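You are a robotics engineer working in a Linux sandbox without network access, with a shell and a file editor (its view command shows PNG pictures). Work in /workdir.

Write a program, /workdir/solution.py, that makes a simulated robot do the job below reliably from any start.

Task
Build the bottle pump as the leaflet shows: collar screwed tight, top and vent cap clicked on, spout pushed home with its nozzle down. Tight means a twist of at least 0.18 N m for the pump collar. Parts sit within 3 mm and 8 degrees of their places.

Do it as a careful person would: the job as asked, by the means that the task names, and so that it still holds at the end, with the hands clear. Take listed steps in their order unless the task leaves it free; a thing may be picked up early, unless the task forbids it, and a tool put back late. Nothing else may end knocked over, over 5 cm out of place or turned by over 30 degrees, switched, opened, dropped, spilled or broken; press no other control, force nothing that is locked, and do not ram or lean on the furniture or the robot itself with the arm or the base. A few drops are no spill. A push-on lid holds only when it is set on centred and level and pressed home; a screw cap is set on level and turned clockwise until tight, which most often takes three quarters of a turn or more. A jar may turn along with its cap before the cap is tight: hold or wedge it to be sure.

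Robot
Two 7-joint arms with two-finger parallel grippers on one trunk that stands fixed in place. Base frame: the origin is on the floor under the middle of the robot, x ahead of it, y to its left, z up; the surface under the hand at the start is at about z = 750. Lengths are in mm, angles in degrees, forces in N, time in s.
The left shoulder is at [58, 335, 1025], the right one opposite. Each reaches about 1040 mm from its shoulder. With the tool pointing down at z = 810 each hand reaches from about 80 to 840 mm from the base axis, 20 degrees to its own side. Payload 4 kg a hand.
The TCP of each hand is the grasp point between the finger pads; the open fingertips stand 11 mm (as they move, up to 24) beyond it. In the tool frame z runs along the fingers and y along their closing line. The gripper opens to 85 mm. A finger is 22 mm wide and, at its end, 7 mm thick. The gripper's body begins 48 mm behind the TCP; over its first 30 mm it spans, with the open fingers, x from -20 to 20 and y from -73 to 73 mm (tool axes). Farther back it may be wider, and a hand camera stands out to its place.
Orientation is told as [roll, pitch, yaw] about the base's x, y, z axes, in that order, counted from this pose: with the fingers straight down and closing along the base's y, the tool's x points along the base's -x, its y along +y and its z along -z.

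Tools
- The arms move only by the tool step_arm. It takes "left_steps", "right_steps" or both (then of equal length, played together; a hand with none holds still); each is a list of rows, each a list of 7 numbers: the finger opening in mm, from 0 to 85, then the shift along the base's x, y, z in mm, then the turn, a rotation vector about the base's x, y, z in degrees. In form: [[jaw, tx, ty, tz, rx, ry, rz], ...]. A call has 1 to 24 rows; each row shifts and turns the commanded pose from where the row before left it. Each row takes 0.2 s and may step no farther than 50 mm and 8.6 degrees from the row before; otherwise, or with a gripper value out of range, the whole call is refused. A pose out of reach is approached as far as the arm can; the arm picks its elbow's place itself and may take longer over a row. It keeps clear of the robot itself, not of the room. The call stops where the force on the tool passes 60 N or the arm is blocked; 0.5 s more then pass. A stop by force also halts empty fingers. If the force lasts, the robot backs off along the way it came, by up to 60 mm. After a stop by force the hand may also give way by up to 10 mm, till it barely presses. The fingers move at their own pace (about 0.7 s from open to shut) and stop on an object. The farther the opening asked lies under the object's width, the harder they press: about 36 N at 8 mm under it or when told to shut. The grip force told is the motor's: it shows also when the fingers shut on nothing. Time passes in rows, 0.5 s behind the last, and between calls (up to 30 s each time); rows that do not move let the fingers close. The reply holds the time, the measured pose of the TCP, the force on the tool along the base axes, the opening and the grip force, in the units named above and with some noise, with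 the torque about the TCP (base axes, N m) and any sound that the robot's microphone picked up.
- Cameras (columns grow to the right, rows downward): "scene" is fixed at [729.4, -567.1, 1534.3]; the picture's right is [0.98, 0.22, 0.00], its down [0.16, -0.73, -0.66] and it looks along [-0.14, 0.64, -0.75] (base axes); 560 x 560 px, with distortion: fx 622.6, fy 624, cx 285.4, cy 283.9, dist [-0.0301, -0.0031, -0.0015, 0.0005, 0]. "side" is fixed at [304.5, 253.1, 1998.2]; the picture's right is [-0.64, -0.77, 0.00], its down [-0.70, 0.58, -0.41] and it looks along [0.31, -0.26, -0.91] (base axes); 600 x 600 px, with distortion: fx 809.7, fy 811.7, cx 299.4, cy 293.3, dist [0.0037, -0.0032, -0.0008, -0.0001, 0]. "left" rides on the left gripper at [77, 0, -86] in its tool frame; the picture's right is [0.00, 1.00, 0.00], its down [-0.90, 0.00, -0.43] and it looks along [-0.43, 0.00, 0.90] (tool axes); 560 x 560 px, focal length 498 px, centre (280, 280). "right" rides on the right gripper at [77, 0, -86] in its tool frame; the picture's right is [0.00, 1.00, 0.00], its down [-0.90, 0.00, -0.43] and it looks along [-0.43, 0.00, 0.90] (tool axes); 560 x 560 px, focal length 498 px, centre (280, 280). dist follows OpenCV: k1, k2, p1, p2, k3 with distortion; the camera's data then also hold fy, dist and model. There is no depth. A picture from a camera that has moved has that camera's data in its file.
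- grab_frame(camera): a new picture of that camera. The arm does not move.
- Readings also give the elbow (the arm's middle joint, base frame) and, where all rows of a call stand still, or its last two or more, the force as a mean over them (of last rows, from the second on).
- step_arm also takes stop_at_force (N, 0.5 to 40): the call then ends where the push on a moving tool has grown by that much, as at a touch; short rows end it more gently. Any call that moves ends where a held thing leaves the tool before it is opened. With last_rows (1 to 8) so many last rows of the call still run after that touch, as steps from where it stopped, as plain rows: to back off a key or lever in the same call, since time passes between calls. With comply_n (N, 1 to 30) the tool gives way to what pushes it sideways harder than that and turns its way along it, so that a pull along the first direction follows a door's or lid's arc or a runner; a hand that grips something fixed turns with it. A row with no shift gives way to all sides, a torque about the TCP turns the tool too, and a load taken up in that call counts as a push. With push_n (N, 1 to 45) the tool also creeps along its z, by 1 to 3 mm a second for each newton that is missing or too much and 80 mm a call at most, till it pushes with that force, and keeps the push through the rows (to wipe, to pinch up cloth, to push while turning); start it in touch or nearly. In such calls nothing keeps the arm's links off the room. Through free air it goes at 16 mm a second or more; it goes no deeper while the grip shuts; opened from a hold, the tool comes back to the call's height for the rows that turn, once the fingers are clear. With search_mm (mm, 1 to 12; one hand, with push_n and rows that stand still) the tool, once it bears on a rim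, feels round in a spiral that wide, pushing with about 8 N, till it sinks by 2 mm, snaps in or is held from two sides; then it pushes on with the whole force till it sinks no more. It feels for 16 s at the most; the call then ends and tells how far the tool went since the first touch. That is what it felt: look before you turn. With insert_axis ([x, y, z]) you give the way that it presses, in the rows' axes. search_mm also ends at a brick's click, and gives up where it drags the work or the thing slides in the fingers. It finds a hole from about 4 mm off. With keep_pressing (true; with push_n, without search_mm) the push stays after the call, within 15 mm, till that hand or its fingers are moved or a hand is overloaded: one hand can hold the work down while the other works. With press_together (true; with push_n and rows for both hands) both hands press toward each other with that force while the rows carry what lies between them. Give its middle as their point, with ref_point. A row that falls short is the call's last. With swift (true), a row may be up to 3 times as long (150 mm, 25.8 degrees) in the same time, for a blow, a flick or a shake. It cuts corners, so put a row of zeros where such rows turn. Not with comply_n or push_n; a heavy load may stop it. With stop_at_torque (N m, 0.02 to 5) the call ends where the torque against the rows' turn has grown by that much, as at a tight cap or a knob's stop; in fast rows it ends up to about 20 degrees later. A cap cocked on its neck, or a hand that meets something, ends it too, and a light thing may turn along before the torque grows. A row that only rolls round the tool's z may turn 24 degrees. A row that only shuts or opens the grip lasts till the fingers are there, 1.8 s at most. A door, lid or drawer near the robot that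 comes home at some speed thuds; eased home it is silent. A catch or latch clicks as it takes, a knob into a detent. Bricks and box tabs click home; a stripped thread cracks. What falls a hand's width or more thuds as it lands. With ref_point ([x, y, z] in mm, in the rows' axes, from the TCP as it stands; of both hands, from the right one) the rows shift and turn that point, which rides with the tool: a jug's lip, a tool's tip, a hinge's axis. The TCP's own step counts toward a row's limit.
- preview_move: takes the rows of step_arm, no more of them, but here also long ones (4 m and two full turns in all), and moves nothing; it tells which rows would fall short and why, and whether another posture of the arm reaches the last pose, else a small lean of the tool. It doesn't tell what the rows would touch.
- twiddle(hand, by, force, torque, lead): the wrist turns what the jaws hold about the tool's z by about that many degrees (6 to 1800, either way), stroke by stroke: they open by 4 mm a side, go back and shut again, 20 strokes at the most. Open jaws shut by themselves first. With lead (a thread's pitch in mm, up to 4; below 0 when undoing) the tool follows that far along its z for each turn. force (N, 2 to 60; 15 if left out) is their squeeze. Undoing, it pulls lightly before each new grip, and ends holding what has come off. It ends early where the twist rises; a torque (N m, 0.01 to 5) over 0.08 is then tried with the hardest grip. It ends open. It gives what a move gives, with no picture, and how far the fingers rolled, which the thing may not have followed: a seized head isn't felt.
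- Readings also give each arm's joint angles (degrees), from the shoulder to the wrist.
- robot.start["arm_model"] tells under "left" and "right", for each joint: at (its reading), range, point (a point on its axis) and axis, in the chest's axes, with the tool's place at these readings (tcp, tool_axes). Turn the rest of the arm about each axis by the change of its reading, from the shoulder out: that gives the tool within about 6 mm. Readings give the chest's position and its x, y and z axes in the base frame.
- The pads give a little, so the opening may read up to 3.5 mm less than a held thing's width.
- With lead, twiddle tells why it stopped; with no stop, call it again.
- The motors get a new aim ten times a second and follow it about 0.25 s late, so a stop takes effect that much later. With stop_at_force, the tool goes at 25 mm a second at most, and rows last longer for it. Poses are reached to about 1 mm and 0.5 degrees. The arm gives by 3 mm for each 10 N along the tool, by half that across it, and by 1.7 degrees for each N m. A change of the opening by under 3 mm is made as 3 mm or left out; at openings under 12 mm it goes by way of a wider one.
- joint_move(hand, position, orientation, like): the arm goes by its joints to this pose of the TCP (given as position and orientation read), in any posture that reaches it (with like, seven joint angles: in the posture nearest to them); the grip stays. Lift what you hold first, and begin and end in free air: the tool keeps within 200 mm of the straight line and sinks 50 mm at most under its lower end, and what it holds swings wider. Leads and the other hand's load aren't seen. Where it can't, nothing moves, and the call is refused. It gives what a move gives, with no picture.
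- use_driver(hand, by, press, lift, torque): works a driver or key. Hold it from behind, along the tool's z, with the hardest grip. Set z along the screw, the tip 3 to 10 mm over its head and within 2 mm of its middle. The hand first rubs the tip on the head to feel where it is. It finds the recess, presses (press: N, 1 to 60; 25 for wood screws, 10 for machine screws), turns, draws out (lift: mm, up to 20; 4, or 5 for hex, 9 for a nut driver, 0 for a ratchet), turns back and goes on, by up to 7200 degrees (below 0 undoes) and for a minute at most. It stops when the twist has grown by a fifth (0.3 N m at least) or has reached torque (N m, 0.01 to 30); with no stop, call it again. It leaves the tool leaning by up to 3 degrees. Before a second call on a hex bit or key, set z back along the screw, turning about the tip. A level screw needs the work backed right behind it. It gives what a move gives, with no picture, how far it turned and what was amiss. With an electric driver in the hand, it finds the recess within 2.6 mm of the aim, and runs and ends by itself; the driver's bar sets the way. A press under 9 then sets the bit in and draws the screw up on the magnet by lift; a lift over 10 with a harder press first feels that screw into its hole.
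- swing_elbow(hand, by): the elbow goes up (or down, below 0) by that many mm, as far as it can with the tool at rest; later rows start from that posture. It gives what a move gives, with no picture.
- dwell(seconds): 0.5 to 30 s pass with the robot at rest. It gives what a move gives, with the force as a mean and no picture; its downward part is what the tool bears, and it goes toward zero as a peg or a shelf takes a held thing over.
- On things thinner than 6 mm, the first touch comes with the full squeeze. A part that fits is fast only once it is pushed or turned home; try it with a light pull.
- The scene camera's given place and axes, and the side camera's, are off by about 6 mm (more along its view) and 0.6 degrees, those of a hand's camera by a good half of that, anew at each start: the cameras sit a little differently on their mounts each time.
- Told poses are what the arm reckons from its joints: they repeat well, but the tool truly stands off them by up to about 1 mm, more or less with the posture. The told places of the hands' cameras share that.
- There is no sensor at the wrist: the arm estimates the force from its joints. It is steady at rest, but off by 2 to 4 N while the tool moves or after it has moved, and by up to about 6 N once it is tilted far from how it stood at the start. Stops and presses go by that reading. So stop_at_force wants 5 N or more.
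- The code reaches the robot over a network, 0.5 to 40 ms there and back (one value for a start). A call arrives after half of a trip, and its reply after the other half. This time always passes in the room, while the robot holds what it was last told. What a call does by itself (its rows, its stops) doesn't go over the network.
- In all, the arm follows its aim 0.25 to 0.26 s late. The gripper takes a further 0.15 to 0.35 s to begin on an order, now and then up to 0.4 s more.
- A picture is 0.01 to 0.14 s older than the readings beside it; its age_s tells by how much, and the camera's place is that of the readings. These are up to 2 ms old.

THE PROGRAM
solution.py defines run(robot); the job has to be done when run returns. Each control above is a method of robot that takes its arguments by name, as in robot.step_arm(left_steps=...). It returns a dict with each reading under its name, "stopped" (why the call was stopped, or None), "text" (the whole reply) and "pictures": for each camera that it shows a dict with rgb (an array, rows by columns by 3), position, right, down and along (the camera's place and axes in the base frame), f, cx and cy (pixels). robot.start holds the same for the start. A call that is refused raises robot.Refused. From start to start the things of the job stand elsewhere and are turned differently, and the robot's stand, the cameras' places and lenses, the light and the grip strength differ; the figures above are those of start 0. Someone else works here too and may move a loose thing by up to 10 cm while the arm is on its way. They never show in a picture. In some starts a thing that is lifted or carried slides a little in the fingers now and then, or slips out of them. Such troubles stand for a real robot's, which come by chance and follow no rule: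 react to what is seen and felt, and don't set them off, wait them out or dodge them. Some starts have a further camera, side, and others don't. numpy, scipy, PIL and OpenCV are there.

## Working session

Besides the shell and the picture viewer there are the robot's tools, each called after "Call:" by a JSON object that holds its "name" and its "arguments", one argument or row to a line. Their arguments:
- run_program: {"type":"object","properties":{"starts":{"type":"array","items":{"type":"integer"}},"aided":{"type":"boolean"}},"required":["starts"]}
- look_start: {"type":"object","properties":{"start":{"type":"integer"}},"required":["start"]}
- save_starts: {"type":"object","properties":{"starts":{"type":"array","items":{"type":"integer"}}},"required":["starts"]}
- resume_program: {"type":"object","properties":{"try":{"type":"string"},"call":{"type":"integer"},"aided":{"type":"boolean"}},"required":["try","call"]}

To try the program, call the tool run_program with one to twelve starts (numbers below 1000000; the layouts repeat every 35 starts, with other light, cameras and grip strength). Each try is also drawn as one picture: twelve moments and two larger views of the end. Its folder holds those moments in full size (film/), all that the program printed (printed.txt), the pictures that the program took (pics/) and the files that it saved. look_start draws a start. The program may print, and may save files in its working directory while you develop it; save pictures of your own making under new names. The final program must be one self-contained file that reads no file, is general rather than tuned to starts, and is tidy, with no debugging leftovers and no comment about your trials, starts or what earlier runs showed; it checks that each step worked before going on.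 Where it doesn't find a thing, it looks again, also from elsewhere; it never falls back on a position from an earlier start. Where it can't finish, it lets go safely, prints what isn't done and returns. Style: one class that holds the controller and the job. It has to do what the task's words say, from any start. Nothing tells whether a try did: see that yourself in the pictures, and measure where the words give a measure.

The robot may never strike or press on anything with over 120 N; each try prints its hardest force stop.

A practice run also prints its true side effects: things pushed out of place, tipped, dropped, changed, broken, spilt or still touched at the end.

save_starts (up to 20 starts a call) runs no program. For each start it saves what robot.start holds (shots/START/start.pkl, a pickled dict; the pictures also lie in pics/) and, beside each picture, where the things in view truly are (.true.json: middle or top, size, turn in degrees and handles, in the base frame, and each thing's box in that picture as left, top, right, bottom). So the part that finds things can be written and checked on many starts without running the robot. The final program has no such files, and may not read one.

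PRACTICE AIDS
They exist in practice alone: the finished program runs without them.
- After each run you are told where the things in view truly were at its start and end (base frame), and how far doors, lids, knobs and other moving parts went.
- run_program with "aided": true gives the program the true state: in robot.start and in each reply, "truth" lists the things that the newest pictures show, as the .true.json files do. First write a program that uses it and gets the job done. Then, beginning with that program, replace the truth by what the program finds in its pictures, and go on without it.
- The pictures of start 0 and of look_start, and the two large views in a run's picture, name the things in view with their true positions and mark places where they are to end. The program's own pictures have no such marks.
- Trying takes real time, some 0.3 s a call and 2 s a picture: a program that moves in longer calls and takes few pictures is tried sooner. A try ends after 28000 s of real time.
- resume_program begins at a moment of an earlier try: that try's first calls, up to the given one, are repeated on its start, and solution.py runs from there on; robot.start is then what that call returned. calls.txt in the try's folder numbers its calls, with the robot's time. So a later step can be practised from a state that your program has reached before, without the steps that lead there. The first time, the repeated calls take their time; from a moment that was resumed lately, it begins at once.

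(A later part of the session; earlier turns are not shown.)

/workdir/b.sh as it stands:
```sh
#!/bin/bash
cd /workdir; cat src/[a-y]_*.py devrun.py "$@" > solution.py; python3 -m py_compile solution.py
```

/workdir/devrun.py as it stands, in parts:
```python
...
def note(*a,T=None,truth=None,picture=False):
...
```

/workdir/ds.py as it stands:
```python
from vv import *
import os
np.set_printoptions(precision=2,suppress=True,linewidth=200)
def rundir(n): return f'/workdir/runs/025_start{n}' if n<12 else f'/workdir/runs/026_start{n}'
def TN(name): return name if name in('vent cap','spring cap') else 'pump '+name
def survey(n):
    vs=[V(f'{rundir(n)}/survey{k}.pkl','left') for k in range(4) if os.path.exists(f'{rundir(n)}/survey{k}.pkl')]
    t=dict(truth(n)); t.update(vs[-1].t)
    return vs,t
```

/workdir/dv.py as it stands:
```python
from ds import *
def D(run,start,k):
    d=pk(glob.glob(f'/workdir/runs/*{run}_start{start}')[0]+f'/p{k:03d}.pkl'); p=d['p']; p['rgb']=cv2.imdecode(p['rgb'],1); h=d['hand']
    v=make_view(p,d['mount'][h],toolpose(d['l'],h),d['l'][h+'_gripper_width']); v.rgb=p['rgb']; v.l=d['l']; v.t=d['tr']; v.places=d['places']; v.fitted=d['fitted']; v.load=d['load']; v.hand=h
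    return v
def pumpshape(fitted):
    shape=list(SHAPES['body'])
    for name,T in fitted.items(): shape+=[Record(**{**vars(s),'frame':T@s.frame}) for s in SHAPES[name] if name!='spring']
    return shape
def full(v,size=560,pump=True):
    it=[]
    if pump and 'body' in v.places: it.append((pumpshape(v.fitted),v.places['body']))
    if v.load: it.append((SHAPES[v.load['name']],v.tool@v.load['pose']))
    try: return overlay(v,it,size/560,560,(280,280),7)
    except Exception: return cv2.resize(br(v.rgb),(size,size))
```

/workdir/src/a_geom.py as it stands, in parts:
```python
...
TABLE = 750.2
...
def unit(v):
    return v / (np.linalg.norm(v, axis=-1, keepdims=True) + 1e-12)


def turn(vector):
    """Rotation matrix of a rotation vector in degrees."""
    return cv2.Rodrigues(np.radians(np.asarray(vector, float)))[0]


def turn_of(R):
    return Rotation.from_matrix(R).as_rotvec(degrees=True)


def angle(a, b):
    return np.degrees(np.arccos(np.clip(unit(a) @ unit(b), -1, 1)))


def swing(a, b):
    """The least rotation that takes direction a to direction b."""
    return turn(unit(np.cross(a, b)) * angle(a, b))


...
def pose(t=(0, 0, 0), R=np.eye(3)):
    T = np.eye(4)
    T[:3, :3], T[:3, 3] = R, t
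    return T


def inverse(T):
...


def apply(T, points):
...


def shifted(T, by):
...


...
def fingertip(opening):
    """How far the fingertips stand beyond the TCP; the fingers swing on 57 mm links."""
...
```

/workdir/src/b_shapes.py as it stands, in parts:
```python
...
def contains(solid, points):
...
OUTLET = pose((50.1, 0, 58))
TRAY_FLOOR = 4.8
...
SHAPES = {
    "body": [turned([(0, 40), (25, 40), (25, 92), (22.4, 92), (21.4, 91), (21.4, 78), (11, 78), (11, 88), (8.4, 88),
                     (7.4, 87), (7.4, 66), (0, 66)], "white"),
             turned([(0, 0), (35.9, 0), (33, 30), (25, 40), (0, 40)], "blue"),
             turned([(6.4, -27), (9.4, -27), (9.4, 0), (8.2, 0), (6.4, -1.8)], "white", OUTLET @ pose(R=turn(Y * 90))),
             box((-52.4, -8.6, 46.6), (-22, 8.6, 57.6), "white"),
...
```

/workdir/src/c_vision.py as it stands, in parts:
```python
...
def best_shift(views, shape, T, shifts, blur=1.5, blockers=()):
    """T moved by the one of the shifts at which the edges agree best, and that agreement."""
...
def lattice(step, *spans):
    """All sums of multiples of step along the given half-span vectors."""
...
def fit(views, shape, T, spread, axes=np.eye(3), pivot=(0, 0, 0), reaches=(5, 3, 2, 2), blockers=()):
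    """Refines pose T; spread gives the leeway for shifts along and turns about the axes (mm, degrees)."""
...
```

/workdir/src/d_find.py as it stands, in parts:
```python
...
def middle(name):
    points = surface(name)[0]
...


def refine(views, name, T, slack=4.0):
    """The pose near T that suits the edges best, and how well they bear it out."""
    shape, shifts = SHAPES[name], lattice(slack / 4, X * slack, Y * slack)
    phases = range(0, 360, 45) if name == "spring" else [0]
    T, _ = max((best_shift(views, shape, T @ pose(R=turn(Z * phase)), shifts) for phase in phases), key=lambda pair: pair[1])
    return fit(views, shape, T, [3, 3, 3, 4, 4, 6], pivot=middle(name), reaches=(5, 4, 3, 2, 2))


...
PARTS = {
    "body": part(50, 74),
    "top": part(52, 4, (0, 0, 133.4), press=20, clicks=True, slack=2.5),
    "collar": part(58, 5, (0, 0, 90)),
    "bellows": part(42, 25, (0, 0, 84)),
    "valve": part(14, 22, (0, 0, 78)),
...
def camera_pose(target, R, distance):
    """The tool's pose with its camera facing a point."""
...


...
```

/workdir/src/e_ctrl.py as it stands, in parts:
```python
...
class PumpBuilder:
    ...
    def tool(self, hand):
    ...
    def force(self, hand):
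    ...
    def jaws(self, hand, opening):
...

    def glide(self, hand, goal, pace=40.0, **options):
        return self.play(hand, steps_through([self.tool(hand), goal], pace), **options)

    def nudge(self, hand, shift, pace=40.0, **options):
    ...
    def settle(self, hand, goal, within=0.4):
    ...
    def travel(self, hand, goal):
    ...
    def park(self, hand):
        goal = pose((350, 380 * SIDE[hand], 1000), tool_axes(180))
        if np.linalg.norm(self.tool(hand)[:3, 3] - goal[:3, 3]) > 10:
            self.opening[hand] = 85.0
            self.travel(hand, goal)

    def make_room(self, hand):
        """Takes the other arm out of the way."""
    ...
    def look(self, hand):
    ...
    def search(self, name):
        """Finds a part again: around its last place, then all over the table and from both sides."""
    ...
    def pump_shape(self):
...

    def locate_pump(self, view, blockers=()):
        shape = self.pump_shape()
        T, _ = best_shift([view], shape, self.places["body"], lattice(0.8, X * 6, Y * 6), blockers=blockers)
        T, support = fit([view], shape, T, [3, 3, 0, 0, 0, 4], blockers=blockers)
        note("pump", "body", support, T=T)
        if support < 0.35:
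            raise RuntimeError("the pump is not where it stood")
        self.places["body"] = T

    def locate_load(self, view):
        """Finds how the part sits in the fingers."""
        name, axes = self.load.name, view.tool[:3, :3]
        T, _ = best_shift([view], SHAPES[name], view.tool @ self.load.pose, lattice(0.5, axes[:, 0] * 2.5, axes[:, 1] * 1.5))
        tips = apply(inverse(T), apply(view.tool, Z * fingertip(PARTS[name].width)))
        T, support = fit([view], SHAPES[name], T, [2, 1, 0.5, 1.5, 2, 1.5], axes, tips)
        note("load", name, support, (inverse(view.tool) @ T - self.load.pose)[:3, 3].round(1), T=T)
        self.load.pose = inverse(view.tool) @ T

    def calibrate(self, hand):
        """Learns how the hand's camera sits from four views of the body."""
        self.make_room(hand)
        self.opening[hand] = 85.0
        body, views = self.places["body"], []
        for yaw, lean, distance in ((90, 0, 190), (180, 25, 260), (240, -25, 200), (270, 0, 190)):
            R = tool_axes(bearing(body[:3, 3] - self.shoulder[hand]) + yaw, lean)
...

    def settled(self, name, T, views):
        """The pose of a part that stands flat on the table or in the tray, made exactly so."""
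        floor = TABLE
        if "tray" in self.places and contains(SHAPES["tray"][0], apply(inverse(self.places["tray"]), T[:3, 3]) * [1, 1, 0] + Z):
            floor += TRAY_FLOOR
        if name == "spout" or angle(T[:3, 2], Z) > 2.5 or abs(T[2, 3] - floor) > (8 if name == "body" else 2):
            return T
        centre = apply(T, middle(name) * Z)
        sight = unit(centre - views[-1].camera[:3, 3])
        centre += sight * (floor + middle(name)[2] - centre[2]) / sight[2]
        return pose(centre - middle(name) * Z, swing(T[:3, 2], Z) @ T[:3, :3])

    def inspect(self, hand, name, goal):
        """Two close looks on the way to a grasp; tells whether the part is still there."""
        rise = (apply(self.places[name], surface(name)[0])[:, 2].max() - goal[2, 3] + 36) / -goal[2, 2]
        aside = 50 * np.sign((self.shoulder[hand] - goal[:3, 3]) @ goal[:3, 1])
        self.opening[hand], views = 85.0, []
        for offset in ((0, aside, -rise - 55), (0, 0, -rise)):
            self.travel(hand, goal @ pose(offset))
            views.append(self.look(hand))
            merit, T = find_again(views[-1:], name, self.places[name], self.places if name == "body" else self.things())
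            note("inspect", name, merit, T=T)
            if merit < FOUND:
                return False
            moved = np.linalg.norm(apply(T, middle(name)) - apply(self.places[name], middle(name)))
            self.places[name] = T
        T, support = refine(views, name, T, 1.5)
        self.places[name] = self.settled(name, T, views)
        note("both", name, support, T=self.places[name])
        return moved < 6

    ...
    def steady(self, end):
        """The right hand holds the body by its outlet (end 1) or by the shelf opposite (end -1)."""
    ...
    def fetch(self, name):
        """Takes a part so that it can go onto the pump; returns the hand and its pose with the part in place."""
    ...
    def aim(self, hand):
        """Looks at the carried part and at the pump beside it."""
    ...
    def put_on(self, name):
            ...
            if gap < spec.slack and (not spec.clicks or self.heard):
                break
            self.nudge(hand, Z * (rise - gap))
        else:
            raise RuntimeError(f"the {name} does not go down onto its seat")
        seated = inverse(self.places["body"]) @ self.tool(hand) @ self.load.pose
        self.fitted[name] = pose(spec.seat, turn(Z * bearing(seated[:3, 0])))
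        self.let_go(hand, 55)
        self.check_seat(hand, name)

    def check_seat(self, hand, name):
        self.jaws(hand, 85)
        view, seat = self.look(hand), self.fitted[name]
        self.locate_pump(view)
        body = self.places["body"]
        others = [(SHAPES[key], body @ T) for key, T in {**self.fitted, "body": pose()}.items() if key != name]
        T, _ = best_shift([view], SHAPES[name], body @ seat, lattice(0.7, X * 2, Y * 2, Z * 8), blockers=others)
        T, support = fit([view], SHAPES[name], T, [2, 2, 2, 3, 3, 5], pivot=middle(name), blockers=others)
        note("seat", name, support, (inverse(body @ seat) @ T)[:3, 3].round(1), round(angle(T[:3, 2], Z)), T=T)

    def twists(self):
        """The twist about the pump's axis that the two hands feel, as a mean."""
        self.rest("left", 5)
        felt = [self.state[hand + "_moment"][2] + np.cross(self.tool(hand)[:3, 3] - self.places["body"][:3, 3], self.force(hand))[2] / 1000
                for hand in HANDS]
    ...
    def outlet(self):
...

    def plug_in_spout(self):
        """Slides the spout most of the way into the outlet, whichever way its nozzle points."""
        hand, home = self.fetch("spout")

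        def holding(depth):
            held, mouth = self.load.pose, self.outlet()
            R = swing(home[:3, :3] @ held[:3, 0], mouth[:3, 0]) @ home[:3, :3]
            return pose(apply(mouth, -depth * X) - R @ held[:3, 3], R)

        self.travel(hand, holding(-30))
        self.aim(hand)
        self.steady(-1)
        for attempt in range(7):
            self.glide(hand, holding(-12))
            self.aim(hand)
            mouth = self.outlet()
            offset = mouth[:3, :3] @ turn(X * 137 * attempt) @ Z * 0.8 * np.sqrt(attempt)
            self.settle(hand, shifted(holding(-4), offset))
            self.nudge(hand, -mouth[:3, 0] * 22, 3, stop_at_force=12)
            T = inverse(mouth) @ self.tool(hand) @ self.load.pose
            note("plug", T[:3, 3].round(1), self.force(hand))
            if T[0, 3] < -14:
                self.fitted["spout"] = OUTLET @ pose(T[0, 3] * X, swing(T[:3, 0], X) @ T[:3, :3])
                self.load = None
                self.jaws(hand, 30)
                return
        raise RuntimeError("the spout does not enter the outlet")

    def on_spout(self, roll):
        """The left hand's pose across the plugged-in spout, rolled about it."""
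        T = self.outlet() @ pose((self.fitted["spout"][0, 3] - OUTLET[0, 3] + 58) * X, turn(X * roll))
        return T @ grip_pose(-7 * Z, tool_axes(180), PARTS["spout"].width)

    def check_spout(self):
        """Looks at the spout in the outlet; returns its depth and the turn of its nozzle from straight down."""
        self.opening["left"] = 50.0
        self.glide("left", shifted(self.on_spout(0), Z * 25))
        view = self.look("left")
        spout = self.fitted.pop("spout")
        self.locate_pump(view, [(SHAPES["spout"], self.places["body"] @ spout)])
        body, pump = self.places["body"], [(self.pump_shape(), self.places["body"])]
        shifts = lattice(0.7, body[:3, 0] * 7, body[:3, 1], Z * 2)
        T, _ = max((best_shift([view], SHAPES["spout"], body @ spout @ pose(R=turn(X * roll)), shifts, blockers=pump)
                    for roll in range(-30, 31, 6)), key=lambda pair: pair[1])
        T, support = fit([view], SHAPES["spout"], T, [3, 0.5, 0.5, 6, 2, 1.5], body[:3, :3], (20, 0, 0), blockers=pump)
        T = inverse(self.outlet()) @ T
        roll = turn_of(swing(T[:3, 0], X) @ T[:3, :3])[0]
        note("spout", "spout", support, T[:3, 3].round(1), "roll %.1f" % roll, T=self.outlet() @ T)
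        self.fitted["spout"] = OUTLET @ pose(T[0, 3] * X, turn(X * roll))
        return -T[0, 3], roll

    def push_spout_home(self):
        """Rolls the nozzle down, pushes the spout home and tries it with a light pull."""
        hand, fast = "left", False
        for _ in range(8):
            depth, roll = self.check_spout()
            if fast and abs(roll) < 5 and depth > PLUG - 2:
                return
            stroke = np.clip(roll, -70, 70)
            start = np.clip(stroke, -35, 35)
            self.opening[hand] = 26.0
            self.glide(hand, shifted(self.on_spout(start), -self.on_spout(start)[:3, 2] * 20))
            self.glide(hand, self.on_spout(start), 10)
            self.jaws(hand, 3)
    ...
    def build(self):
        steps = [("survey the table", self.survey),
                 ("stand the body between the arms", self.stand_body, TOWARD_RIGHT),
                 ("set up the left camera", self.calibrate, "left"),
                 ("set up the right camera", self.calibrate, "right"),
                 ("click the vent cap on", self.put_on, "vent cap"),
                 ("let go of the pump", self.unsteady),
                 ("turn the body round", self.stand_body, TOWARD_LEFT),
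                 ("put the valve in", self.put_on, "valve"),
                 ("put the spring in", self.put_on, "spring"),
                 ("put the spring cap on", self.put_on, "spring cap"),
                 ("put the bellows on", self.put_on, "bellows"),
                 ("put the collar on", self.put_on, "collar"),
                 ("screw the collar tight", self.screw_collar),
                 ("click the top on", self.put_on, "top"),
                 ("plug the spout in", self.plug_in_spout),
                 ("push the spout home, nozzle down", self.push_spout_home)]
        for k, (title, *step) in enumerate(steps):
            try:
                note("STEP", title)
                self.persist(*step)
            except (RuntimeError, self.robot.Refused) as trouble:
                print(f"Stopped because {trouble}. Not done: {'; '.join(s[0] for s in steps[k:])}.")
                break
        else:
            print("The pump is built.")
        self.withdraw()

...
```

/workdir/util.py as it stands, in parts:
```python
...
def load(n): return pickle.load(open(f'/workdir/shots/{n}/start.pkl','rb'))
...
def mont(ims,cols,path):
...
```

```bash
cd /workdir; cp -r src src_bak3; python3 - <<'E'
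import re
p='src/e_ctrl.py'; s=open(p).read()
def rep(a,b,cnt=1):
    global s
    assert s.count(a)>=1,a
    s=s.replace(a,b) if cnt==0 else s.replace(a,b,cnt)
def method(name,new):
    global s
    m=re.search(r'    def '+name+r'\(.*?(?=\n    def |\n    # ----|\Z)',s,re.S); assert m,name
    s=s[:m.start()]+new.rstrip('\n')+'\n'+s[m.end():]

rep('''    def glide(self''','''    def open_if_empty(self, hand):
        if not (self.load and self.load.hand == hand):
            self.opening[hand] = 85.0

    def glide(self''')
rep('''            self.opening[hand] = 85.0
            self.travel(hand, goal)

    def make_room''','''            self.open_if_empty(hand)
            self.travel(hand, goal)

    def make_room''')
rep('''        self.opening[hand] = 85.0
        self.travel(hand, goal)
        return self.look(hand)''','''        self.open_if_empty(hand)
        self.travel(hand, goal)
        return self.look(hand)''')
method('settled','''    def settled(self, name, T, views):
        """The part's pose near T: standing flat on the table or in the tray, unless the views speak against that."""
        T, support = refine(views, name, T, 1.5)
        if name == "spout" or angle(T[:3, 2], Z) > 10:
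            return T
        floor = TABLE
        if "tray" in self.places and contains(SHAPES["tray"][0], apply(inverse(self.places["tray"]), T[:3, 3]) * [1, 1, 0] + Z):
            floor += TRAY_FLOOR
        centre = apply(T, middle(name) * Z)
        sight = unit(centre - views[-1].camera[:3, 3])
        centre += sight * (floor + middle(name)[2] - centre[2]) / sight[2]
        flat = pose(centre - middle(name) * Z, swing(T[:3, 2], Z) @ T[:3, :3])
        if name == "body":
            return flat
        flat, flat_support = refine(views, name, flat, 1.5, [2, 2, 0, 0, 0, 6])
        note("flat", name, support, flat_support, T=flat)
        return flat if flat_support > support - 0.04 else T
''')
rep('''        T, support = refine(views, name, T, 1.5)
        self.places[name] = self.settled(name, T, views)
        note("both", name, support, T=self.places[name])''','''        self.places[name] = self.settled(name, T, views)
        note("both", name, T=self.places[name])''')
method('locate_pump','''    def locate_pump(self, view, blockers=()):
        shape = self.pump_shape()
        T, _ = best_shift([view], shape, self.places["body"], lattice(0.8, X * 6, Y * 6), blockers=blockers)
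        T, support = fit([view], shape, T, [3, 3, 0, 0, 0, 4], blockers=blockers)
        note("pump", "body", support, T=T)
        if support < 0.42:
            self.search("body")
            raise RuntimeError("the pump was not where it stood")
        self.places["body"] = T
''')
method('locate_load','''    def locate_load(self, view):
        """Finds how the part sits in the fingers, where it may have slid or swivelled."""
        name, axes = self.load.name, view.tool[:3, :3]
        tips = pose(Z * fingertip(PARTS[name].width))
        shifts = lattice(0.5, axes[:, 0] * 3, axes[:, 1] * 1.5)
        found = []
        for tilt in (0, -4, 4, -8, 8):
            guess = view.tool @ tips @ pose(R=turn(Y * tilt)) @ inverse(tips) @ self.load.pose
            T, _ = max((best_shift([view], SHAPES[name], guess @ spin, shifts) for spin in spins(name)), key=lambda pair: pair[1])
            T, support = fit([view], SHAPES[name], T, [2, 1, 0.5, 1.5, 2, 1.5], axes, (inverse(T) @ view.tool @ tips)[:3, 3])
            found.append((support - abs(tilt) / 300, T))
        support, T = max(found, key=lambda pair: pair[0])
        note("load", name, support, (inverse(view.tool) @ T - self.load.pose)[:3, 3].round(1), T=T)
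        self.load.pose = inverse(view.tool) @ T
''')
method('check_seat','''    def check_seat(self, hand, name):
        """Looks whether the part has stayed on its seat; if not, it counts as loose again."""
        self.jaws(hand, 85)
        view, seat = self.look(hand), self.fitted[name]
        self.locate_pump(view)
        body = self.places["body"]
        others = [(SHAPES[key], body @ T) for key, T in {**self.fitted, "body": pose()}.items() if key != name]
        found = []
        for spin in spins(name):
            T, _ = best_shift([view], SHAPES[name], body @ seat @ spin, lattice(0.5, X, Y, Z * 8) + Z * 5, blockers=others)
            found.append(fit([view], SHAPES[name], T, [0.3, 0.3, 2, 2, 2, 5], blockers=others))
        T, support = max(found, key=lambda pair: pair[1])
        note("seat", name, support, (inverse(body @ seat) @ T)[:3, 3].round(1), round(angle(T[:3, 2], Z)), T=T)
''')
method('plug_in_spout','''    def plug_in_spout(self):
        """Slides the spout most of the way into the outlet, whichever way its nozzle points."""
        hand, home = self.fetch("spout")

        def holding(depth):
            held, mouth = self.load.pose, self.outlet()
            R = swing(home[:3, :3] @ held[:3, 0], mouth[:3, 0]) @ home[:3, :3]
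            return pose(apply(mouth, -depth * X) - R @ held[:3, 3], R)

        self.travel(hand, camera_pose(apply(self.places["body"], (20, 55, 60)), home[:3, :3], 240))
        self.aim(hand)
        if not self.steadying:
            self.steady(-1)
            self.aim(hand)
        self.travel(hand, holding(-35))
        for attempt in range(7):
            self.glide(hand, holding(-12))
            self.locate_load(self.look(hand))
            mouth = self.outlet()
            offset = mouth[:3, :3] @ turn(X * 137 * attempt) @ Z * 0.8 * np.sqrt(attempt)
            self.settle(hand, shifted(holding(-4), offset))
            self.nudge(hand, -mouth[:3, 0] * 22, 3, stop_at_force=12)
            T = inverse(mouth) @ self.tool(hand) @ self.load.pose
            note("plug", T[:3, 3].round(1), self.force(hand))
            if T[0, 3] < -14:
                self.fitted["spout"] = OUTLET @ pose(T[0, 3] * X, swing(T[:3, 0], X) @ T[:3, :3])
                self.load = None
                self.jaws(hand, 30)
                return
        self.glide(hand, holding(-35))
        raise RuntimeError("the spout does not enter the outlet")
''')
method('check_spout','''    def check_spout(self):
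        """Looks at the spout in the outlet; returns its depth and the turn of its nozzle from straight down."""
        self.opening["left"] = 50.0
        self.glide("left", shifted(self.on_spout(0), Z * 25))
        view, body, spout = self.look("left"), self.places["body"], self.fitted.pop("spout")
        pump, shifts = [(self.pump_shape(), body)], lattice(0.7, body[:3, 0] * 7, body[:3, 1], Z * 2)
        T, _ = max((best_shift([view], SHAPES["spout"], body @ spout @ pose(R=turn(X * roll)), shifts, blockers=pump)
                    for roll in range(-30, 31, 6)), key=lambda pair: pair[1])
        T, support = fit([view], SHAPES["spout"], T, [3, 0.5, 0.5, 6, 2, 1.5], body[:3, :3], (20, 0, 0), blockers=pump)
        if support < 0.35:
            self.places["spout"] = T
            raise RuntimeError("the spout is not in the outlet")
        T = inverse(self.outlet()) @ T
        roll = turn_of(swing(T[:3, 0], X) @ T[:3, :3])[0]
        note("spout", "spout", support, T[:3, 3].round(1), "roll %.1f" % roll, T=self.outlet() @ T)
        self.fitted["spout"] = OUTLET @ pose(T[0, 3] * X, turn(X * roll))
        return -T[0, 3], roll
''')
rep('''    def push_spout_home(self):
        """Rolls the nozzle down, pushes the spout home and tries it with a light pull."""
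''','''    def push_spout_home(self):
        """Plugs the spout in, rolls its nozzle down, pushes it home and tries it with a light pull."""
        if "spout" not in self.fitted:
            self.plug_in_spout()
''')
rep('''                 ("plug the spout in", self.plug_in_spout),
''','')
open(p,'w').write(s)
p='src/d_find.py'; s=open(p).read()
rep('''def refine(views, name, T, slack=4.0):
    """The pose near T that suits the edges best, and how well they bear it out."""
    shape, shifts = SHAPES[name], lattice(slack / 4, X * slack, Y * slack)
    phases = range(0, 360, 45) if name == "spring" else [0]
    T, _ = max((best_shift(views, shape, T @ pose(R=turn(Z * phase)), shifts) for phase in phases), key=lambda pair: pair[1])
    return fit(views, shape, T, [3, 3, 3, 4, 4, 6], pivot=middle(name), reaches=(5, 4, 3, 2, 2))
''','''def spins(name):
    """The turns about its own axis that are worth trying for a round part: only the spring shows them."""
    return [pose(R=turn(Z * phase)) for phase in range(0, 360, 60 if name == "spring" else 360)]


def refine(views, name, T, slack=4.0, spread=(3, 3, 3, 4, 4, 6)):
    """The pose near T that suits the edges best, and how well they bear it out."""
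    shape, shifts = SHAPES[name], lattice(slack / 4, X * slack, Y * slack)
    T, _ = max((best_shift(views, shape, T @ spin, shifts) for spin in spins(name)), key=lambda pair: pair[1])
    return fit(views, shape, T, spread, pivot=middle(name), reaches=(5, 4, 3, 2, 2))
''')
open(p,'w').write(s)
E
./b.sh; grep -n "STEP" runs/029_start1/log.txt | tail -3
```

```text
167:[473 p50 552s] STEP click the top on
182:[507 p54 583s] STEP plug the spout in
198:[541 p59 614s] STEP push the spout home, nozzle down
```

Call:
{"name": "run_program", "arguments": {
  "starts": [1,2],
  "aided": true
}}

```text
start 1: the program crashed; ended at 822 s after 707 calls; force stops 0; side effects: pump spout is still touched; picture: runs/030_start1/film.png
truly, at the start (base frame, mm): pump body middle [512.0, 103.0, 801.0], turned 173.0 degrees; pump valve middle [531.0, 298.0, 771.0], turned 5.0 degrees; pump spring middle [675.0, 125.0, 775.0], turned 82.0 degrees; spring cap middle [573.0, 222.0, 763.0], turned -107.0 degrees; pump bellows middle [680.0, 61.0, 784.0], turned -152.0 degrees; pump spout middle [658.0, 220.0, 781.0], turned -90.0 degrees; vent cap middle [584.0, 293.0, 764.0], turned -133.0 degrees; pump collar middle [636.0, -99.0, 764.0], turned 97.0 degrees; pump top middle [560.0, -53.0, 767.0], turned 99.0 degrees; pump kit tray middle [588.0, 60.0, 773.0], turned -90.0 degrees; pump leaflet middle [830.0, 182.0, 883.0], turned -90.0 degrees
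truly, at the end (base frame, mm): pump body middle [386.0, -39.0, 796.0], turned 85.0 degrees; pump valve middle [386.0, -38.0, 844.0], turned -41.0 degrees; pump spring middle [386.0, -37.0, 848.0], turned 54.0 degrees; spring cap middle [386.0, -37.0, 870.0], turned -145.0 degrees; pump bellows middle [386.0, -38.0, 863.0], turned -167.0 degrees; pump spout middle [343.0, 381.0, 977.0], turned 0.0 degrees; vent cap middle [382.0, -82.0, 817.0], turned 32.0 degrees; pump collar middle [386.0, -38.0, 840.0], turned 121.0 degrees; pump top middle [386.0, -38.0, 896.0], turned 96.0 degrees
[611 p64 720s] TROUBLE the spout is not in the outlet
[707 p84 822s] TROUBLE the body is nowhere to be seen
Traceback (most recent call last):
  File "solution.py", line 1392, in run
    _S=Dev(robot); t=time.time(); _S.build(); print('calls',_S.ncall,'pics',_S.npic,'real %.0f cpu %.0f'%(time.time()-t,time.process_time()))
                                  ~~~~~~~~^^
  File "solution.py", line 1342, in build
    self.persist(*step)
    ~~~~~~~~~~~~^^^^^^^
  File "solution.py", line 1317, in persist
    return step(*arguments)
  File "solution.py", line 1280, in push_spout_home
    self.plug_in_spout()
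    ~~~~~~~~~~~~~~~~~~^^
  File "solution.py", line 1224, in plug_in_spout
    hand, home = self.fetch("spout")
                 ~~~~~~~~~~^^^^^^^^^
  File "solution.py", line 1103, in fetch
    body, held = self.places["body"], self.load.pose
                 ~~~~~~~~~~~^^^^^^^^
KeyError: 'body'

start 2: the program ran to its end; ended at 657 s after 511 calls; force stops 0; side effects: none; picture: runs/030_start2/film.png
truly, at the start (base frame, mm): pump body middle [581.0, -53.0, 801.0], turned 49.0 degrees; pump valve middle [594.0, 113.0, 771.0], turned -25.0 degrees; pump spring middle [726.0, 16.0, 775.0], turned -93.0 degrees; spring cap middle [690.0, 230.0, 763.0], turned 156.0 degrees; pump bellows middle [669.0, 155.0, 784.0], turned -62.0 degrees; pump spout middle [791.0, 235.0, 760.0], turned -117.0 degrees; vent cap middle [506.0, 49.0, 759.0], turned -20.0 degrees; pump collar middle [697.0, -213.0, 764.0], turned -163.0 degrees; pump top middle [565.0, -173.0, 767.0], turned -47.0 degrees
truly, at the end (base frame, mm): pump body middle [404.0, -2.0, 796.0], turned 83.0 degrees; pump valve middle [404.0, -1.0, 844.0], turned -43.0 degrees; pump spring middle [405.0, -1.0, 848.0], turned -112.0 degrees; spring cap middle [405.0, -1.0, 870.0], turned 78.0 degrees; pump bellows middle [405.0, -1.0, 863.0], turned -100.0 degrees; pump spout middle [791.0, 235.0, 760.0], turned -117.0 degrees; vent cap middle [399.0, -44.0, 817.0], turned 94.0 degrees; pump collar middle [404.0, -1.0, 840.0], turned 166.0 degrees; pump top middle [405.0, -1.0, 896.0], turned -22.0 degrees
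[469 p53 592s] TROUBLE there is no way to take hold of the spout
[477 p55 604s] TROUBLE there is no way to take hold of the spout
[485 p57 616s] TROUBLE there is no way to take hold of the spout
[493 p59 628s] TROUBLE there is no way to take hold of the spout
[501 p61 640s] TROUBLE there is no way to take hold of the spout
[509 p63 651s] TROUBLE there is no way to take hold of the spout
Stopped because there is no way to take hold of the spout. Not done: push the spout home, nozzle down.
calls 511 pics 63 real 509 cpu 97
```

```bash
cd /workdir; ./lg 030 1 'STEP push' | head -60; echo; ./lg 030 1 | grep -E 'seat|flat|load|down'; ./lg 030 2 'STEP push' | head -20;  ./lg 030 2 | grep -E 'seat|flat|load|down'
```

```text
[459 p53 555s] STEP push the spout home, nozzle down
[460 p53 555s] choose left cost 1.0 gap 4.7 yaw 90 tilt 1
[464 p54 559s] inspect spout 0.42 err [2.6 1.6 -2.9] tilt 6/0
[468 p55 561s] inspect spout 0.34 err [1.5 1.4 -1.8] tilt 4/0
[468 p55 561s] both spout err [0.7 0. -0.4] tilt 1/0
[469 p55 561s] choose left cost 0.6 gap 5.2 yaw 90 tilt 1
[473 p55 566s] grip spout 12.00 31.30 short 0.5
[474 p55 566s] choose left cost 1.5 gap 13.3 yaw -96 tilt 0
[479 p56 573s] load spout 0.76 [-0.3 0.3 0.2] err [0. -0.8 0.5] tilt 0/1
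[479 p56 573s] pump body 0.74 err [0. 0.1 0.2] tilt 0/0
[484 p57 578s] load spout 0.74 [-0.2 0.1 -0.1] err [0.2 -1. 0.5] tilt 0/1
[489 p57 583s] plug [-17.5 0.5 -0.5] [-0.3 -0.7 -1.3]
[493 p58 586s] spout spout 0.78 [-17.5 0.5 -1.5] roll 0.0 err [0.6 -1.1 -0.5] tilt 2/3
[498 p58 594s] push [26.8 -1. 18.1] 0.32 -1.81
[503 p58 598s] pull [38.9 -0.3 17.5] -2.09 -0.17
[512 p59 607s] spout spout 0.76 [-25.5 -2. -1.3] roll 0.8 err [0.5 -0.4 -0. ] tilt 3/4
[517 p59 614s] push [16.9 -1.9 18.8] -0.95 -1.17
[522 p59 618s] pull [39.5 0.1 17.4] -1.37 -0.56
[532 p60 628s] spout spout 0.53 [-26.7 -2. -1.1] roll 2.2 err [0.6 -1.7 8.7] tilt 4/14
[538 p60 638s] push [16.8 -0.8 22. ] -2.38 -0.10
[539 p60 639s] stop stopped in row 1 (left hand): the held thing left the tool; the commanded pose is now the measured one
[543 p60 642s] pull [39.4 0.4 17.9] -3.02 0.42
[551 p61 650s] spout spout 0.59 [-32.1 -2.3 -1.2] roll 3.9 err [-0.3 1. 7.7] tilt 5/14
[557 p61 659s] stop stopped in row 4 (left hand): the held thing left the tool; the commanded pose is now the measured one
[557 p61 659s] push [18.6 -0.3 20.9] -1.31 0.21
[562 p61 663s] pull [38.3 -0.1 17.5] -1.31 0.70
[569 p62 671s] spout spout 0.49 [-32.4 -2.6 -0.7] roll 2.0 err [1.1 4.3 11.9] tilt 2/14
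[575 p62 681s] push [5.9 -1.2 22.5] -2.21 -1.39
[580 p62 685s] pull [38.8 -0. 17.5] -1.31 -0.21
[583 p62 690s] stop stopped in row 1 (left hand): the held thing left the tool; the commanded pose is now the measured one
[590 p63 696s] spout spout 0.47 [-32.4 -2.7 -0.3] roll 3.0 err [0.2 4.2 11.5] tilt 3/13
[596 p63 706s] push [2.8 -2.3 22.3] -2.07 -1.91
[601 p63 710s] pull [39.6 0.5 18. ] -0.89 -0.56
[603 p63 714s] stop stopped in row 1 (left hand): the held thing left the tool; the commanded pose is now the measured one
[611 p64 720s] TROUBLE the spout is not in the outlet
[612 p64 720s] choose left cost 1.5 gap 5.6 yaw -96 tilt 1
[616 p65 722s] inspect spout 0.09 err [-7.1 2.1 10.2] tilt 4/14
[629 p67 739s] search spout 0.24 err [0.9 -1.1 -11.6] tilt 2/14
[630 p67 739s] choose left cost 2.6 gap 5.6 yaw -92 tilt 2
[635 p68 749s] inspect spout 0.25 err [4.4 -6.4 -8.6] tilt 7/14
[639 p69 751s] inspect spout 0.13 err [1.6 -5.2 -9. ] tilt 2/14
[639 p69 751s] both spout err [1.6 -4.1 -7.5] tilt 1/14
[640 p69 751s] choose left cost 3.9 gap 5.6 yaw -91 tilt 10
[644 p69 758s] grip spout 11.60 25.80 short -0.4
[645 p69 758s] choose left cost 3.4 gap 30.3 yaw -96 tilt 10
[649 p70 761s] load spout 0.45 [-2.5 1.2 3.2] err [0.9 -7. -6.7] tilt 3/15
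[649 p70 761s] pump body 0.24 err [-5.3 39.9 0.2] tilt 0/0
[657 p72 770s] search body 0.03 err [-3.3 -1.1 1.9] tilt 1/0
[669 p75 782s] search body 0.02 err [293.1 16.7 1.2] tilt 1/0
[681 p78 794s] search body 0.03 err [18.5 17.1 4. ] tilt 3/0
[695 p81 810s] search body 0.02 err [348.8 126. 2.7] tilt 2/0
[707 p84 822s] search body 0.04 err [0.9 0.3 1.5] tilt 3/0
[707 p84 822s] TROUBLE the body is nowhere to be seen

[91 p17 108s] flat vent cap 0.89 0.89 err [0.6 0. -0. ] tilt 0/0
[101 p18 120s] load vent cap 0.83 [-0.5 -1.2 -0.1] err [0.7 0.6 0. ] tilt 2/3
[107 p19 130s] load vent cap 0.84 [-0. -0.1 -0.1] err [0.7 0.6 0. ] tilt 3/3
[113 p19 136s] down vent cap gap -0.6 snap [-0.2 -2. 0.7]
[118 p20 140s] seat vent cap 0.90 [-0.1 0.5 -0.2] 1 err [1.1 0.4 -0. ] tilt 1/0
[154 p24 176s] flat valve 0.76 0.74 err [0.6 0. 0. ] tilt 0/0
[164 p25 185s] load valve 0.82 [0.4 -1. -0.1] err [0.3 -0.2 -0.1] tilt 1/1
[170 p25 191s] down valve gap -0.1 [-0.3 -2. 0.5]
[175 p26 195s] seat valve 0.74 [1.4 0. 1.6] 0 err [1.4 -0.2 1.8] tilt 0/0
[184 p28 202s] flat spring 0.69 0.64 err [0.4 -0.1 0. ] tilt 0/0
[201 p32 216s] flat spring 0.66 0.64 err [0.1 -0.1 -0. ] tilt 0/0
[213 p33 227s] load spring 0.70 [-0.4 -0.2 0.7] err [0.5 1.2 -1. ] tilt 1/1
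[219 p33 236s] down spring gap -0.8 [-1.5 -1.8 0.5]
[224 p34 240s] seat spring 0.70 [1. 0.4 -2.6] 1 err [-0.5 1.1 -2.4] tilt 1/0
[233 p36 246s] flat spring cap 0.81 0.80 err [0.6 0.1 0. ] tilt 0/0
[243 p37 255s] load spring cap 0.88 [-0.2 -1. -0.6] err [1.1 0.4 0.1] tilt 1/2
[247 p37 259s] down spring cap gap 0.1 [0.2 -0.7 0.5]
[252 p38 264s] seat spring cap 0.86 [1. -0.5 1. ] 0 err [1.2 -0.4 1.2] tilt 0/0
[261 p40 270s] flat bellows 0.69 0.67 err [0.5 0.2 -0.1] tilt 0/0
[271 p41 280s] load bellows 0.51 [-0.8 -0.5 0.3] err [-0.1 0.1 -0.4] tilt 0/0
[275 p41 287s] down bellows gap 7.1 [0.6 -1.2 -1.5]
[280 p42 290s] load bellows 0.53 [0.1 -0.2 0.2] err [0.3 0.4 -0.8] tilt 0/0
[286 p42 299s] down bellows gap -0.6 [0.1 -1.5 1.1]
[291 p43 303s] seat bellows 0.64 [1.1 -0.7 1.3] 0 err [1.6 -0.9 1.3] tilt 0/0
[302 p45 313s] flat collar 0.57 0.56 err [-0.5 0.1 0. ] tilt 0/0
[312 p46 322s] load collar 0.54 [0.1 0.2 -0.9] err [-0.2 -0.5 0.7] tilt 1/0
[318 p46 332s] down collar gap -0.1 [0.2 -1. 2.1]
[323 p47 335s] seat collar 0.73 [-0. -0. -0.4] 0 err [-0.7 -0.1 -0.2] tilt 0/0
[438 p51 535s] flat top 0.72 0.71 err [0.7 0.1 -0. ] tilt 0/0
[448 p52 544s] load top 0.72 [-0.7 -0.2 1.1] err [-0.3 0.2 -1.1] tilt 1/0
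[454 p52 551s] down top gap -0.7 snap [-0.5 -0.6 -1. ]
[459 p53 555s] seat top 0.80 [-0.1 -0.1 -0.9] 0 err [0.6 0.1 -1.3] tilt 0/0
[459 p53 555s] STEP push the spout home, nozzle down
[479 p56 573s] load spout 0.76 [-0.3 0.3 0.2] err [0. -0.8 0.5] tilt 0/1
[484 p57 578s] load spout 0.74 [-0.2 0.1 -0.1] err [0.2 -1. 0.5] tilt 0/1
[649 p70 761s] load spout 0.45 [-2.5 1.2 3.2] err [0.9 -7. -6.7] tilt 3/15
[459 p51 576s] STEP push the spout home, nozzle down
[469 p53 592s] search spout 0.40 err [0.7 0.2 2.5] tilt 94/70
[469 p53 592s] TROUBLE there is no way to take hold of the spout
[477 p55 604s] search spout 0.40 err [0.6 0.3 2.1] tilt 93/70
[477 p55 604s] TROUBLE there is no way to take hold of the spout
[485 p57 616s] search spout 0.40 err [1. 0.3 1.4] tilt 94/70
[485 p57 616s] TROUBLE there is no way to take hold of the spout
[493 p59 628s] search spout 0.40 err [0.7 0.3 1.8] tilt 93/70
[493 p59 628s] TROUBLE there is no way to take hold of the spout
[501 p61 640s] search spout 0.40 err [1.1 0.4 1.5] tilt 93/70
[501 p61 640s] TROUBLE there is no way to take hold of the spout
[509 p63 651s] search spout 0.40 err [0.8 0.4 2.2] tilt 93/70
[509 p63 651s] TROUBLE there is no way to take hold of the spout
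[88 p17 102s] flat vent cap 0.78 0.75 err [-0.3 -0.2 0.2] tilt 0/0
[98 p18 111s] load vent cap 0.82 [-0.5 -0.2 0.1] err [0.8 1. -0.1] tilt 1/0
[104 p19 121s] load vent cap 0.84 [-0.1 -0.1 -0. ] err [0.8 1. -0. ] tilt 1/0
[108 p19 126s] down vent cap gap -1.6 snap [0.8 -0.4 -1.9]
[113 p20 131s] seat vent cap 0.83 [-0.4 0.3 -0.4] 1 err [0.4 1.2 -0.2] tilt 1/0
[147 p24 166s] flat valve 0.75 0.74 err [0.4 -0.2 0. ] tilt 0/0
[157 p25 174s] load valve 0.76 [-0.2 -0.2 0. ] err [0.6 0.5 -0.4] tilt 1/1
[163 p25 180s] down valve gap -0.3 [-2. -0.5 2.5]
[168 p26 185s] seat valve 0.68 [0.3 -1. 1.1] 1 err [1.2 0.1 1.3] tilt 1/0
[177 p28 191s] flat spring 0.61 0.60 err [0.5 0.3 0. ] tilt 0/0
[187 p29 201s] load spring 0.60 [-0.9 -0.7 -0.5] err [0. 0.7 0.2] tilt 1/0
[193 p29 209s] down spring gap -0.1 [-1.1 -0.6 1. ]
[198 p30 213s] seat spring 0.65 [-0.8 -0.8 1. ] 1 err [0.1 0.8 1.2] tilt 1/0
[207 p32 221s] flat spring cap 0.83 0.79 err [-0. 0.3 0. ] tilt 0/0
[217 p33 233s] load spring cap 0.91 [-0.1 -0.7 -0.2] err [0.1 -0.5 0.7] tilt 0/0
[223 p33 239s] down spring cap gap 0.4 [-1.3 1.3 1.2]
[228 p34 243s] seat spring cap 0.80 [-0.1 -0.4 -0.3] 0 err [0.6 -0.2 -0.1] tilt 0/0
[237 p36 250s] flat bellows 0.58 0.58 err [0.3 -0.2 -0.1] tilt 0/0
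[247 p37 260s] load bellows 0.51 [-0.9 -0.9 0.5] err [-0.5 1.4 -1. ] tilt 0/0
[253 p37 269s] down bellows gap 7.0 [-0.1 1.1 1.6]
[258 p38 273s] load bellows 0.51 [-0. 0.4 0.3] err [-0.7 0.2 -0.5] tilt 1/1
[263 p38 281s] down bellows gap 6.0 [-0.2 0.1 2. ]
[268 p39 284s] load bellows 0.50 [-0.1 -0.2 -0.3] err [-0.4 0.9 -1.5] tilt 1/1
[274 p39 293s] down bellows gap 7.2 [-0.5 -0.8 2. ]
[279 p40 295s] load bellows 0.50 [0.1 -0.1 0.1] err [-0.6 0.5 -0.8] tilt 1/1
[285 p40 305s] down bellows gap -1.1 [-1.4 -0.4 0.1]
[290 p41 309s] seat bellows 0.54 [1.3 -0.1 1.3] 0 err [0.8 -0.4 1.4] tilt 0/0
[301 p43 320s] flat collar 0.58 0.55 err [-0.9 -0.9 0. ] tilt 0/0
[311 p44 330s] load collar 0.56 [0.2 -0.2 -0.2] err [-0.9 0.1 0.7] tilt 0/0
[316 p44 339s] down collar gap 0.1 [-0.7 -1.5 -0.6]
[321 p45 343s] seat collar 0.67 [-0.1 -0. -0.2] 0 err [-1.1 -0.4 -0. ] tilt 0/0
[438 p49 555s] flat top 0.69 0.66 err [-0.8 -0.8 -0. ] tilt 0/0
[448 p50 565s] load top 0.65 [-0.6 -0.4 1.1] err [-1.3 -0.6 -1. ] tilt 0/0
[454 p50 572s] down top gap -2.4 snap [-1.7 -0.8 -1. ]
[459 p51 576s] seat top 0.74 [-0.5 -0.3 -1.4] 0 err [-1.2 -0.6 -1.8] tilt 0/0
[459 p51 576s] STEP push the spout home, nozzle down
```

View /workdir/runs/030_start1/film.png

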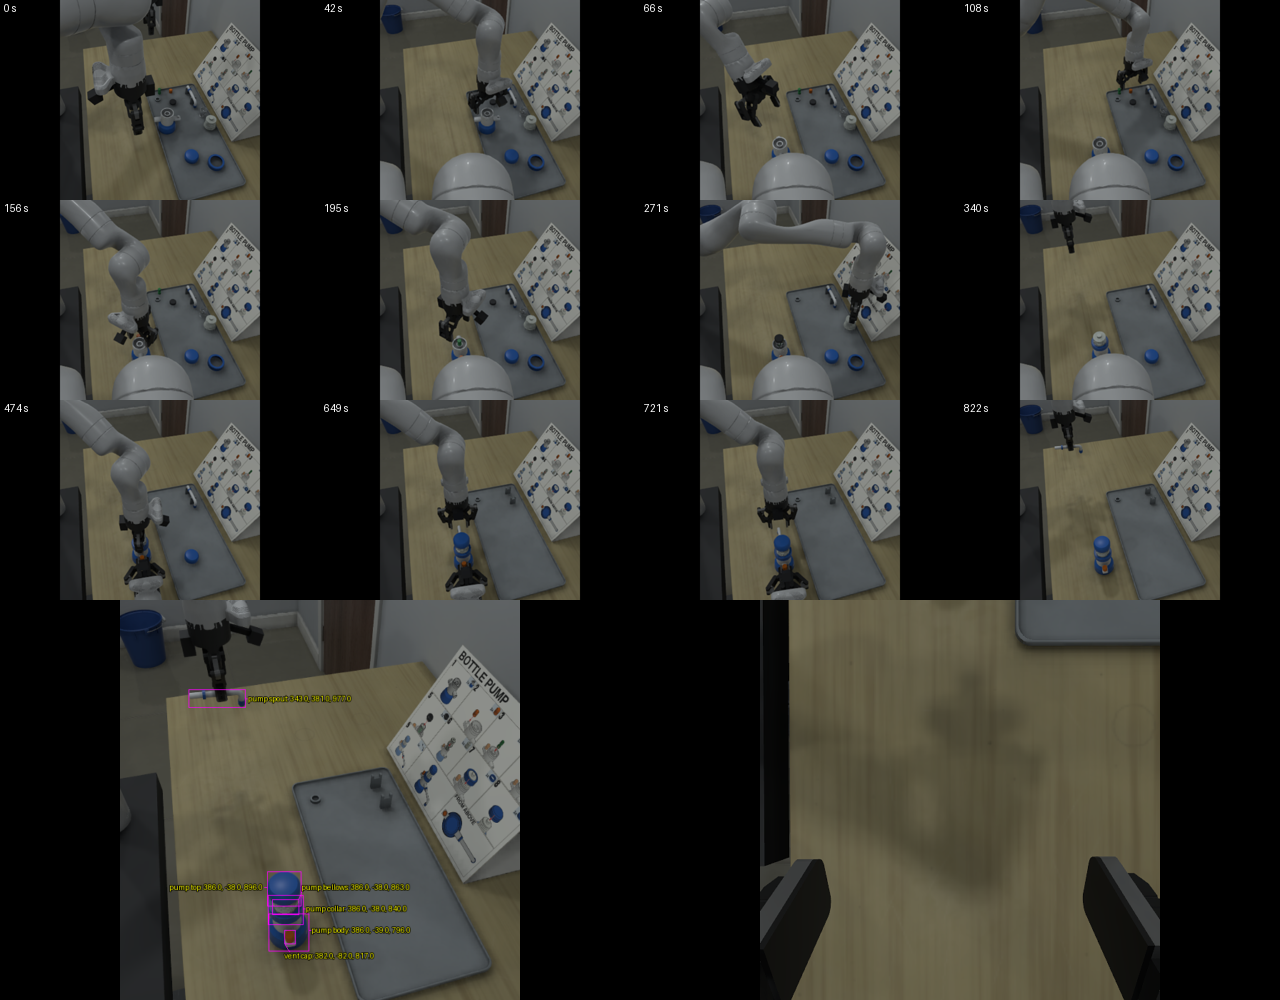

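```bash
cd /workdir; sed -n '/plug/,$p' runs/030_start1/log.txt | head -30 | cut -c1-220; sed -n 490,545p runs/030_start1/calls.txt | cut -c1-200; cat > e20.py <<'E'
from dv import *
ims=[]
for k in (56,57,58,59,60,61):
    v=D('030',1,k); ims.append(cv2.resize(br(v.rgb),(500,500))); print(k,v.t['pump spout'],v.t['pump body']['centre'],v.t['pump body']['yaw'])
mont(ims,3,'v/a.png')
E
./py e20.py
```

```text
[489 p57 583s] plug [-17.5   0.5  -0.5] [-0.3 -0.7 -1.3]
[493 p58 586s] spout spout 0.78 [-17.5   0.5  -1.5] roll 0.0 err [ 0.6 -1.1 -0.5] tilt 2/3
[498 p58 594s]    stop stopped in row 10 (left hand): the force on the tool changed by as much as was asked; the commanded pose now l
[498 p58 594s] push [26.8 -1.  18.1] 0.32 -1.81
[503 p58 598s] pull [38.9 -0.3 17.5] -2.09 -0.17
[504 p58 601s]    stop stopped in row 10 (left hand): the force on the tool changed by as much as was asked; the commanded pose now l
[512 p59 607s] spout spout 0.76 [-25.5  -2.   -1.3] roll 0.8 err [ 0.5 -0.4 -0. ] tilt 3/4
[517 p59 614s]    stop stopped in row 11 (left hand): the force on the tool changed by as much as was asked; the commanded pose now l
[517 p59 614s] push [16.9 -1.9 18.8] -0.95 -1.17
[522 p59 618s] pull [39.5  0.1 17.4] -1.37 -0.56
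[523 p59 622s]    stop stopped in row 12 (left hand): the force on the tool changed by as much as was asked; the commanded pose now l
[532 p60 628s] spout spout 0.53 [-26.7  -2.   -1.1] roll 2.2 err [ 0.6 -1.7  8.7] tilt 4/14
[538 p60 638s]    stop stopped in row 9 (left hand): the force on the tool changed by as much as was asked; the commanded pose now li
[538 p60 638s] push [16.8 -0.8 22. ] -2.38 -0.10
[539 p60 639s]    stop stopped in row 1 (left hand): the held thing left the tool; the commanded pose is now the measured one
[543 p60 642s] pull [39.4  0.4 17.9] -3.02 0.42
[544 p60 645s]    stop stopped in row 11 (left hand): the force on the tool changed by as much as was asked; the commanded pose now l
[551 p61 650s] spout spout 0.59 [-32.1  -2.3  -1.2] roll 3.9 err [-0.3  1.   7.7] tilt 5/14
[557 p61 659s]    stop stopped in row 4 (left hand): the held thing left the tool; the commanded pose is now the measured one
[557 p61 659s] push [18.6 -0.3 20.9] -1.31 0.21
[562 p61 663s] pull [38.3 -0.1 17.5] -1.31 0.70
[563 p61 666s]    stop stopped in row 11 (left hand): the force on the tool changed by as much as was asked; the commanded pose now l
[569 p62 671s] spout spout 0.49 [-32.4  -2.6  -0.7] roll 2.0 err [ 1.1  4.3 11.9] tilt 2/14
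[575 p62 681s]    stop stopped in row 11 (left hand): the force on the tool changed by as much as was asked; the commanded pose now l
[575 p62 681s] push [ 5.9 -1.2 22.5] -2.21 -1.39
[580 p62 685s] pull [38.8 -0.  17.5] -1.31 -0.21
[583 p62 690s]    stop stopped in row 1 (left hand): the held thing left the tool; the commanded pose is now the measured one
[590 p63 696s] spout spout 0.47 [-32.4  -2.7  -0.3] roll 3.0 err [ 0.2  4.2 11.5] tilt 3/13
[596 p63 706s]    stop stopped in row 12 (left hand): the force on the tool changed by as much as was asked; the commanded pose now l
[596 p63 706s] push [ 2.8 -2.3 22.3] -2.07 -1.91
490 584.5 s step_arm
491 585.7 s step_arm
492 586.4 s step_arm
493 586.4 s grab_frame
494 588.1 s step_arm
495 589.2 s step_arm
496 590.3 s step_arm
497 591.4 s step_arm
498 593.9 s step_arm
499 594.6 s step_arm
500 595.4 s step_arm
501 596.1 s step_arm
502 597.1 s step_arm
503 598.2 s step_arm
504 600.8 s step_arm
505 601.5 s step_arm
506 602.2 s step_arm
507 602.9 s step_arm
508 604.0 s step_arm
509 604.8 s step_arm
510 606.0 s step_arm
511 606.7 s step_arm
512 606.7 s grab_frame
513 608.4 s step_arm
514 609.3 s step_arm
515 610.6 s step_arm
516 611.7 s step_arm
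517 614.4 s step_arm
518 615.1 s step_arm
519 615.8 s step_arm
520 616.5 s step_arm
521 617.3 s step_arm
522 618.4 s step_arm
523 621.5 s step_arm
524 622.2 s step_arm
525 622.9 s step_arm
526 623.6 s step_arm
527 624.4 s step_arm
528 625.5 s step_arm
529 626.2 s step_arm
530 627.4 s step_arm
531 628.1 s step_arm
532 628.1 s grab_frame
533 629.8 s step_arm
534 630.7 s step_arm
535 631.9 s step_arm
536 634.6 s step_arm
537 635.7 s step_arm
538 638.0 s step_arm
539 638.8 s step_arm
540 639.5 s step_arm
541 640.2 s step_arm
542 640.9 s step_arm
543 642.0 s step_arm
544 644.7 s step_arm
545 645.4 s step_arm
56 {'name': 'pump spout', 'centre': [338.0, 48.0, 909.0], 'size': [110.0, 18.0, 43.0], 'yaw': 83.0, 'tilt': 1, 'foot_top_z': [887.0, 932.0]} [387.0, -3.0, 796.0] 84.0
57 {'name': 'pump spout', 'centre': [400.0, 115.0, 795.0], 'size': [110.0, 18.0, 43.0], 'yaw': 83.0, 'tilt': 1, 'foot_top_z': [773.0, 818.0]} [387.0, -3.0, 796.0] 84.0
58 {'name': 'pump spout', 'centre': [396.0, 86.0, 793.0], 'size': [110.0, 18.0, 43.0], 'yaw': 83.0, 'tilt': 3, 'foot_top_z': [768.0, 818.0]} [386.0, -3.0, 796.0] 84.0
59 {'name': 'pump spout', 'centre': [397.0, 77.0, 792.0], 'size': [110.0, 18.0, 43.0], 'yaw': 84.0, 'tilt': 4, 'foot_top_z': [767.0, 818.0]} [388.0, -13.0, 796.0] 84.0
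60 {'name': 'pump spout', 'centre': [396.0, 77.0, 783.0], 'size': [110.0, 18.0, 43.0], 'yaw': 85.0, 'tilt': 14, 'foot_top_z': [749.0, 817.0]} [387.0, -21.0, 796.0] 84.0
61 {'name': 'pump spout', 'centre': [396.0, 69.0, 784.0], 'size': [110.0, 18.0, 43.0], 'yaw': 86.0, 'tilt': 14, 'foot_top_z': [749.0, 818.0]} [387.0, -26.0, 796.0] 84.0
```

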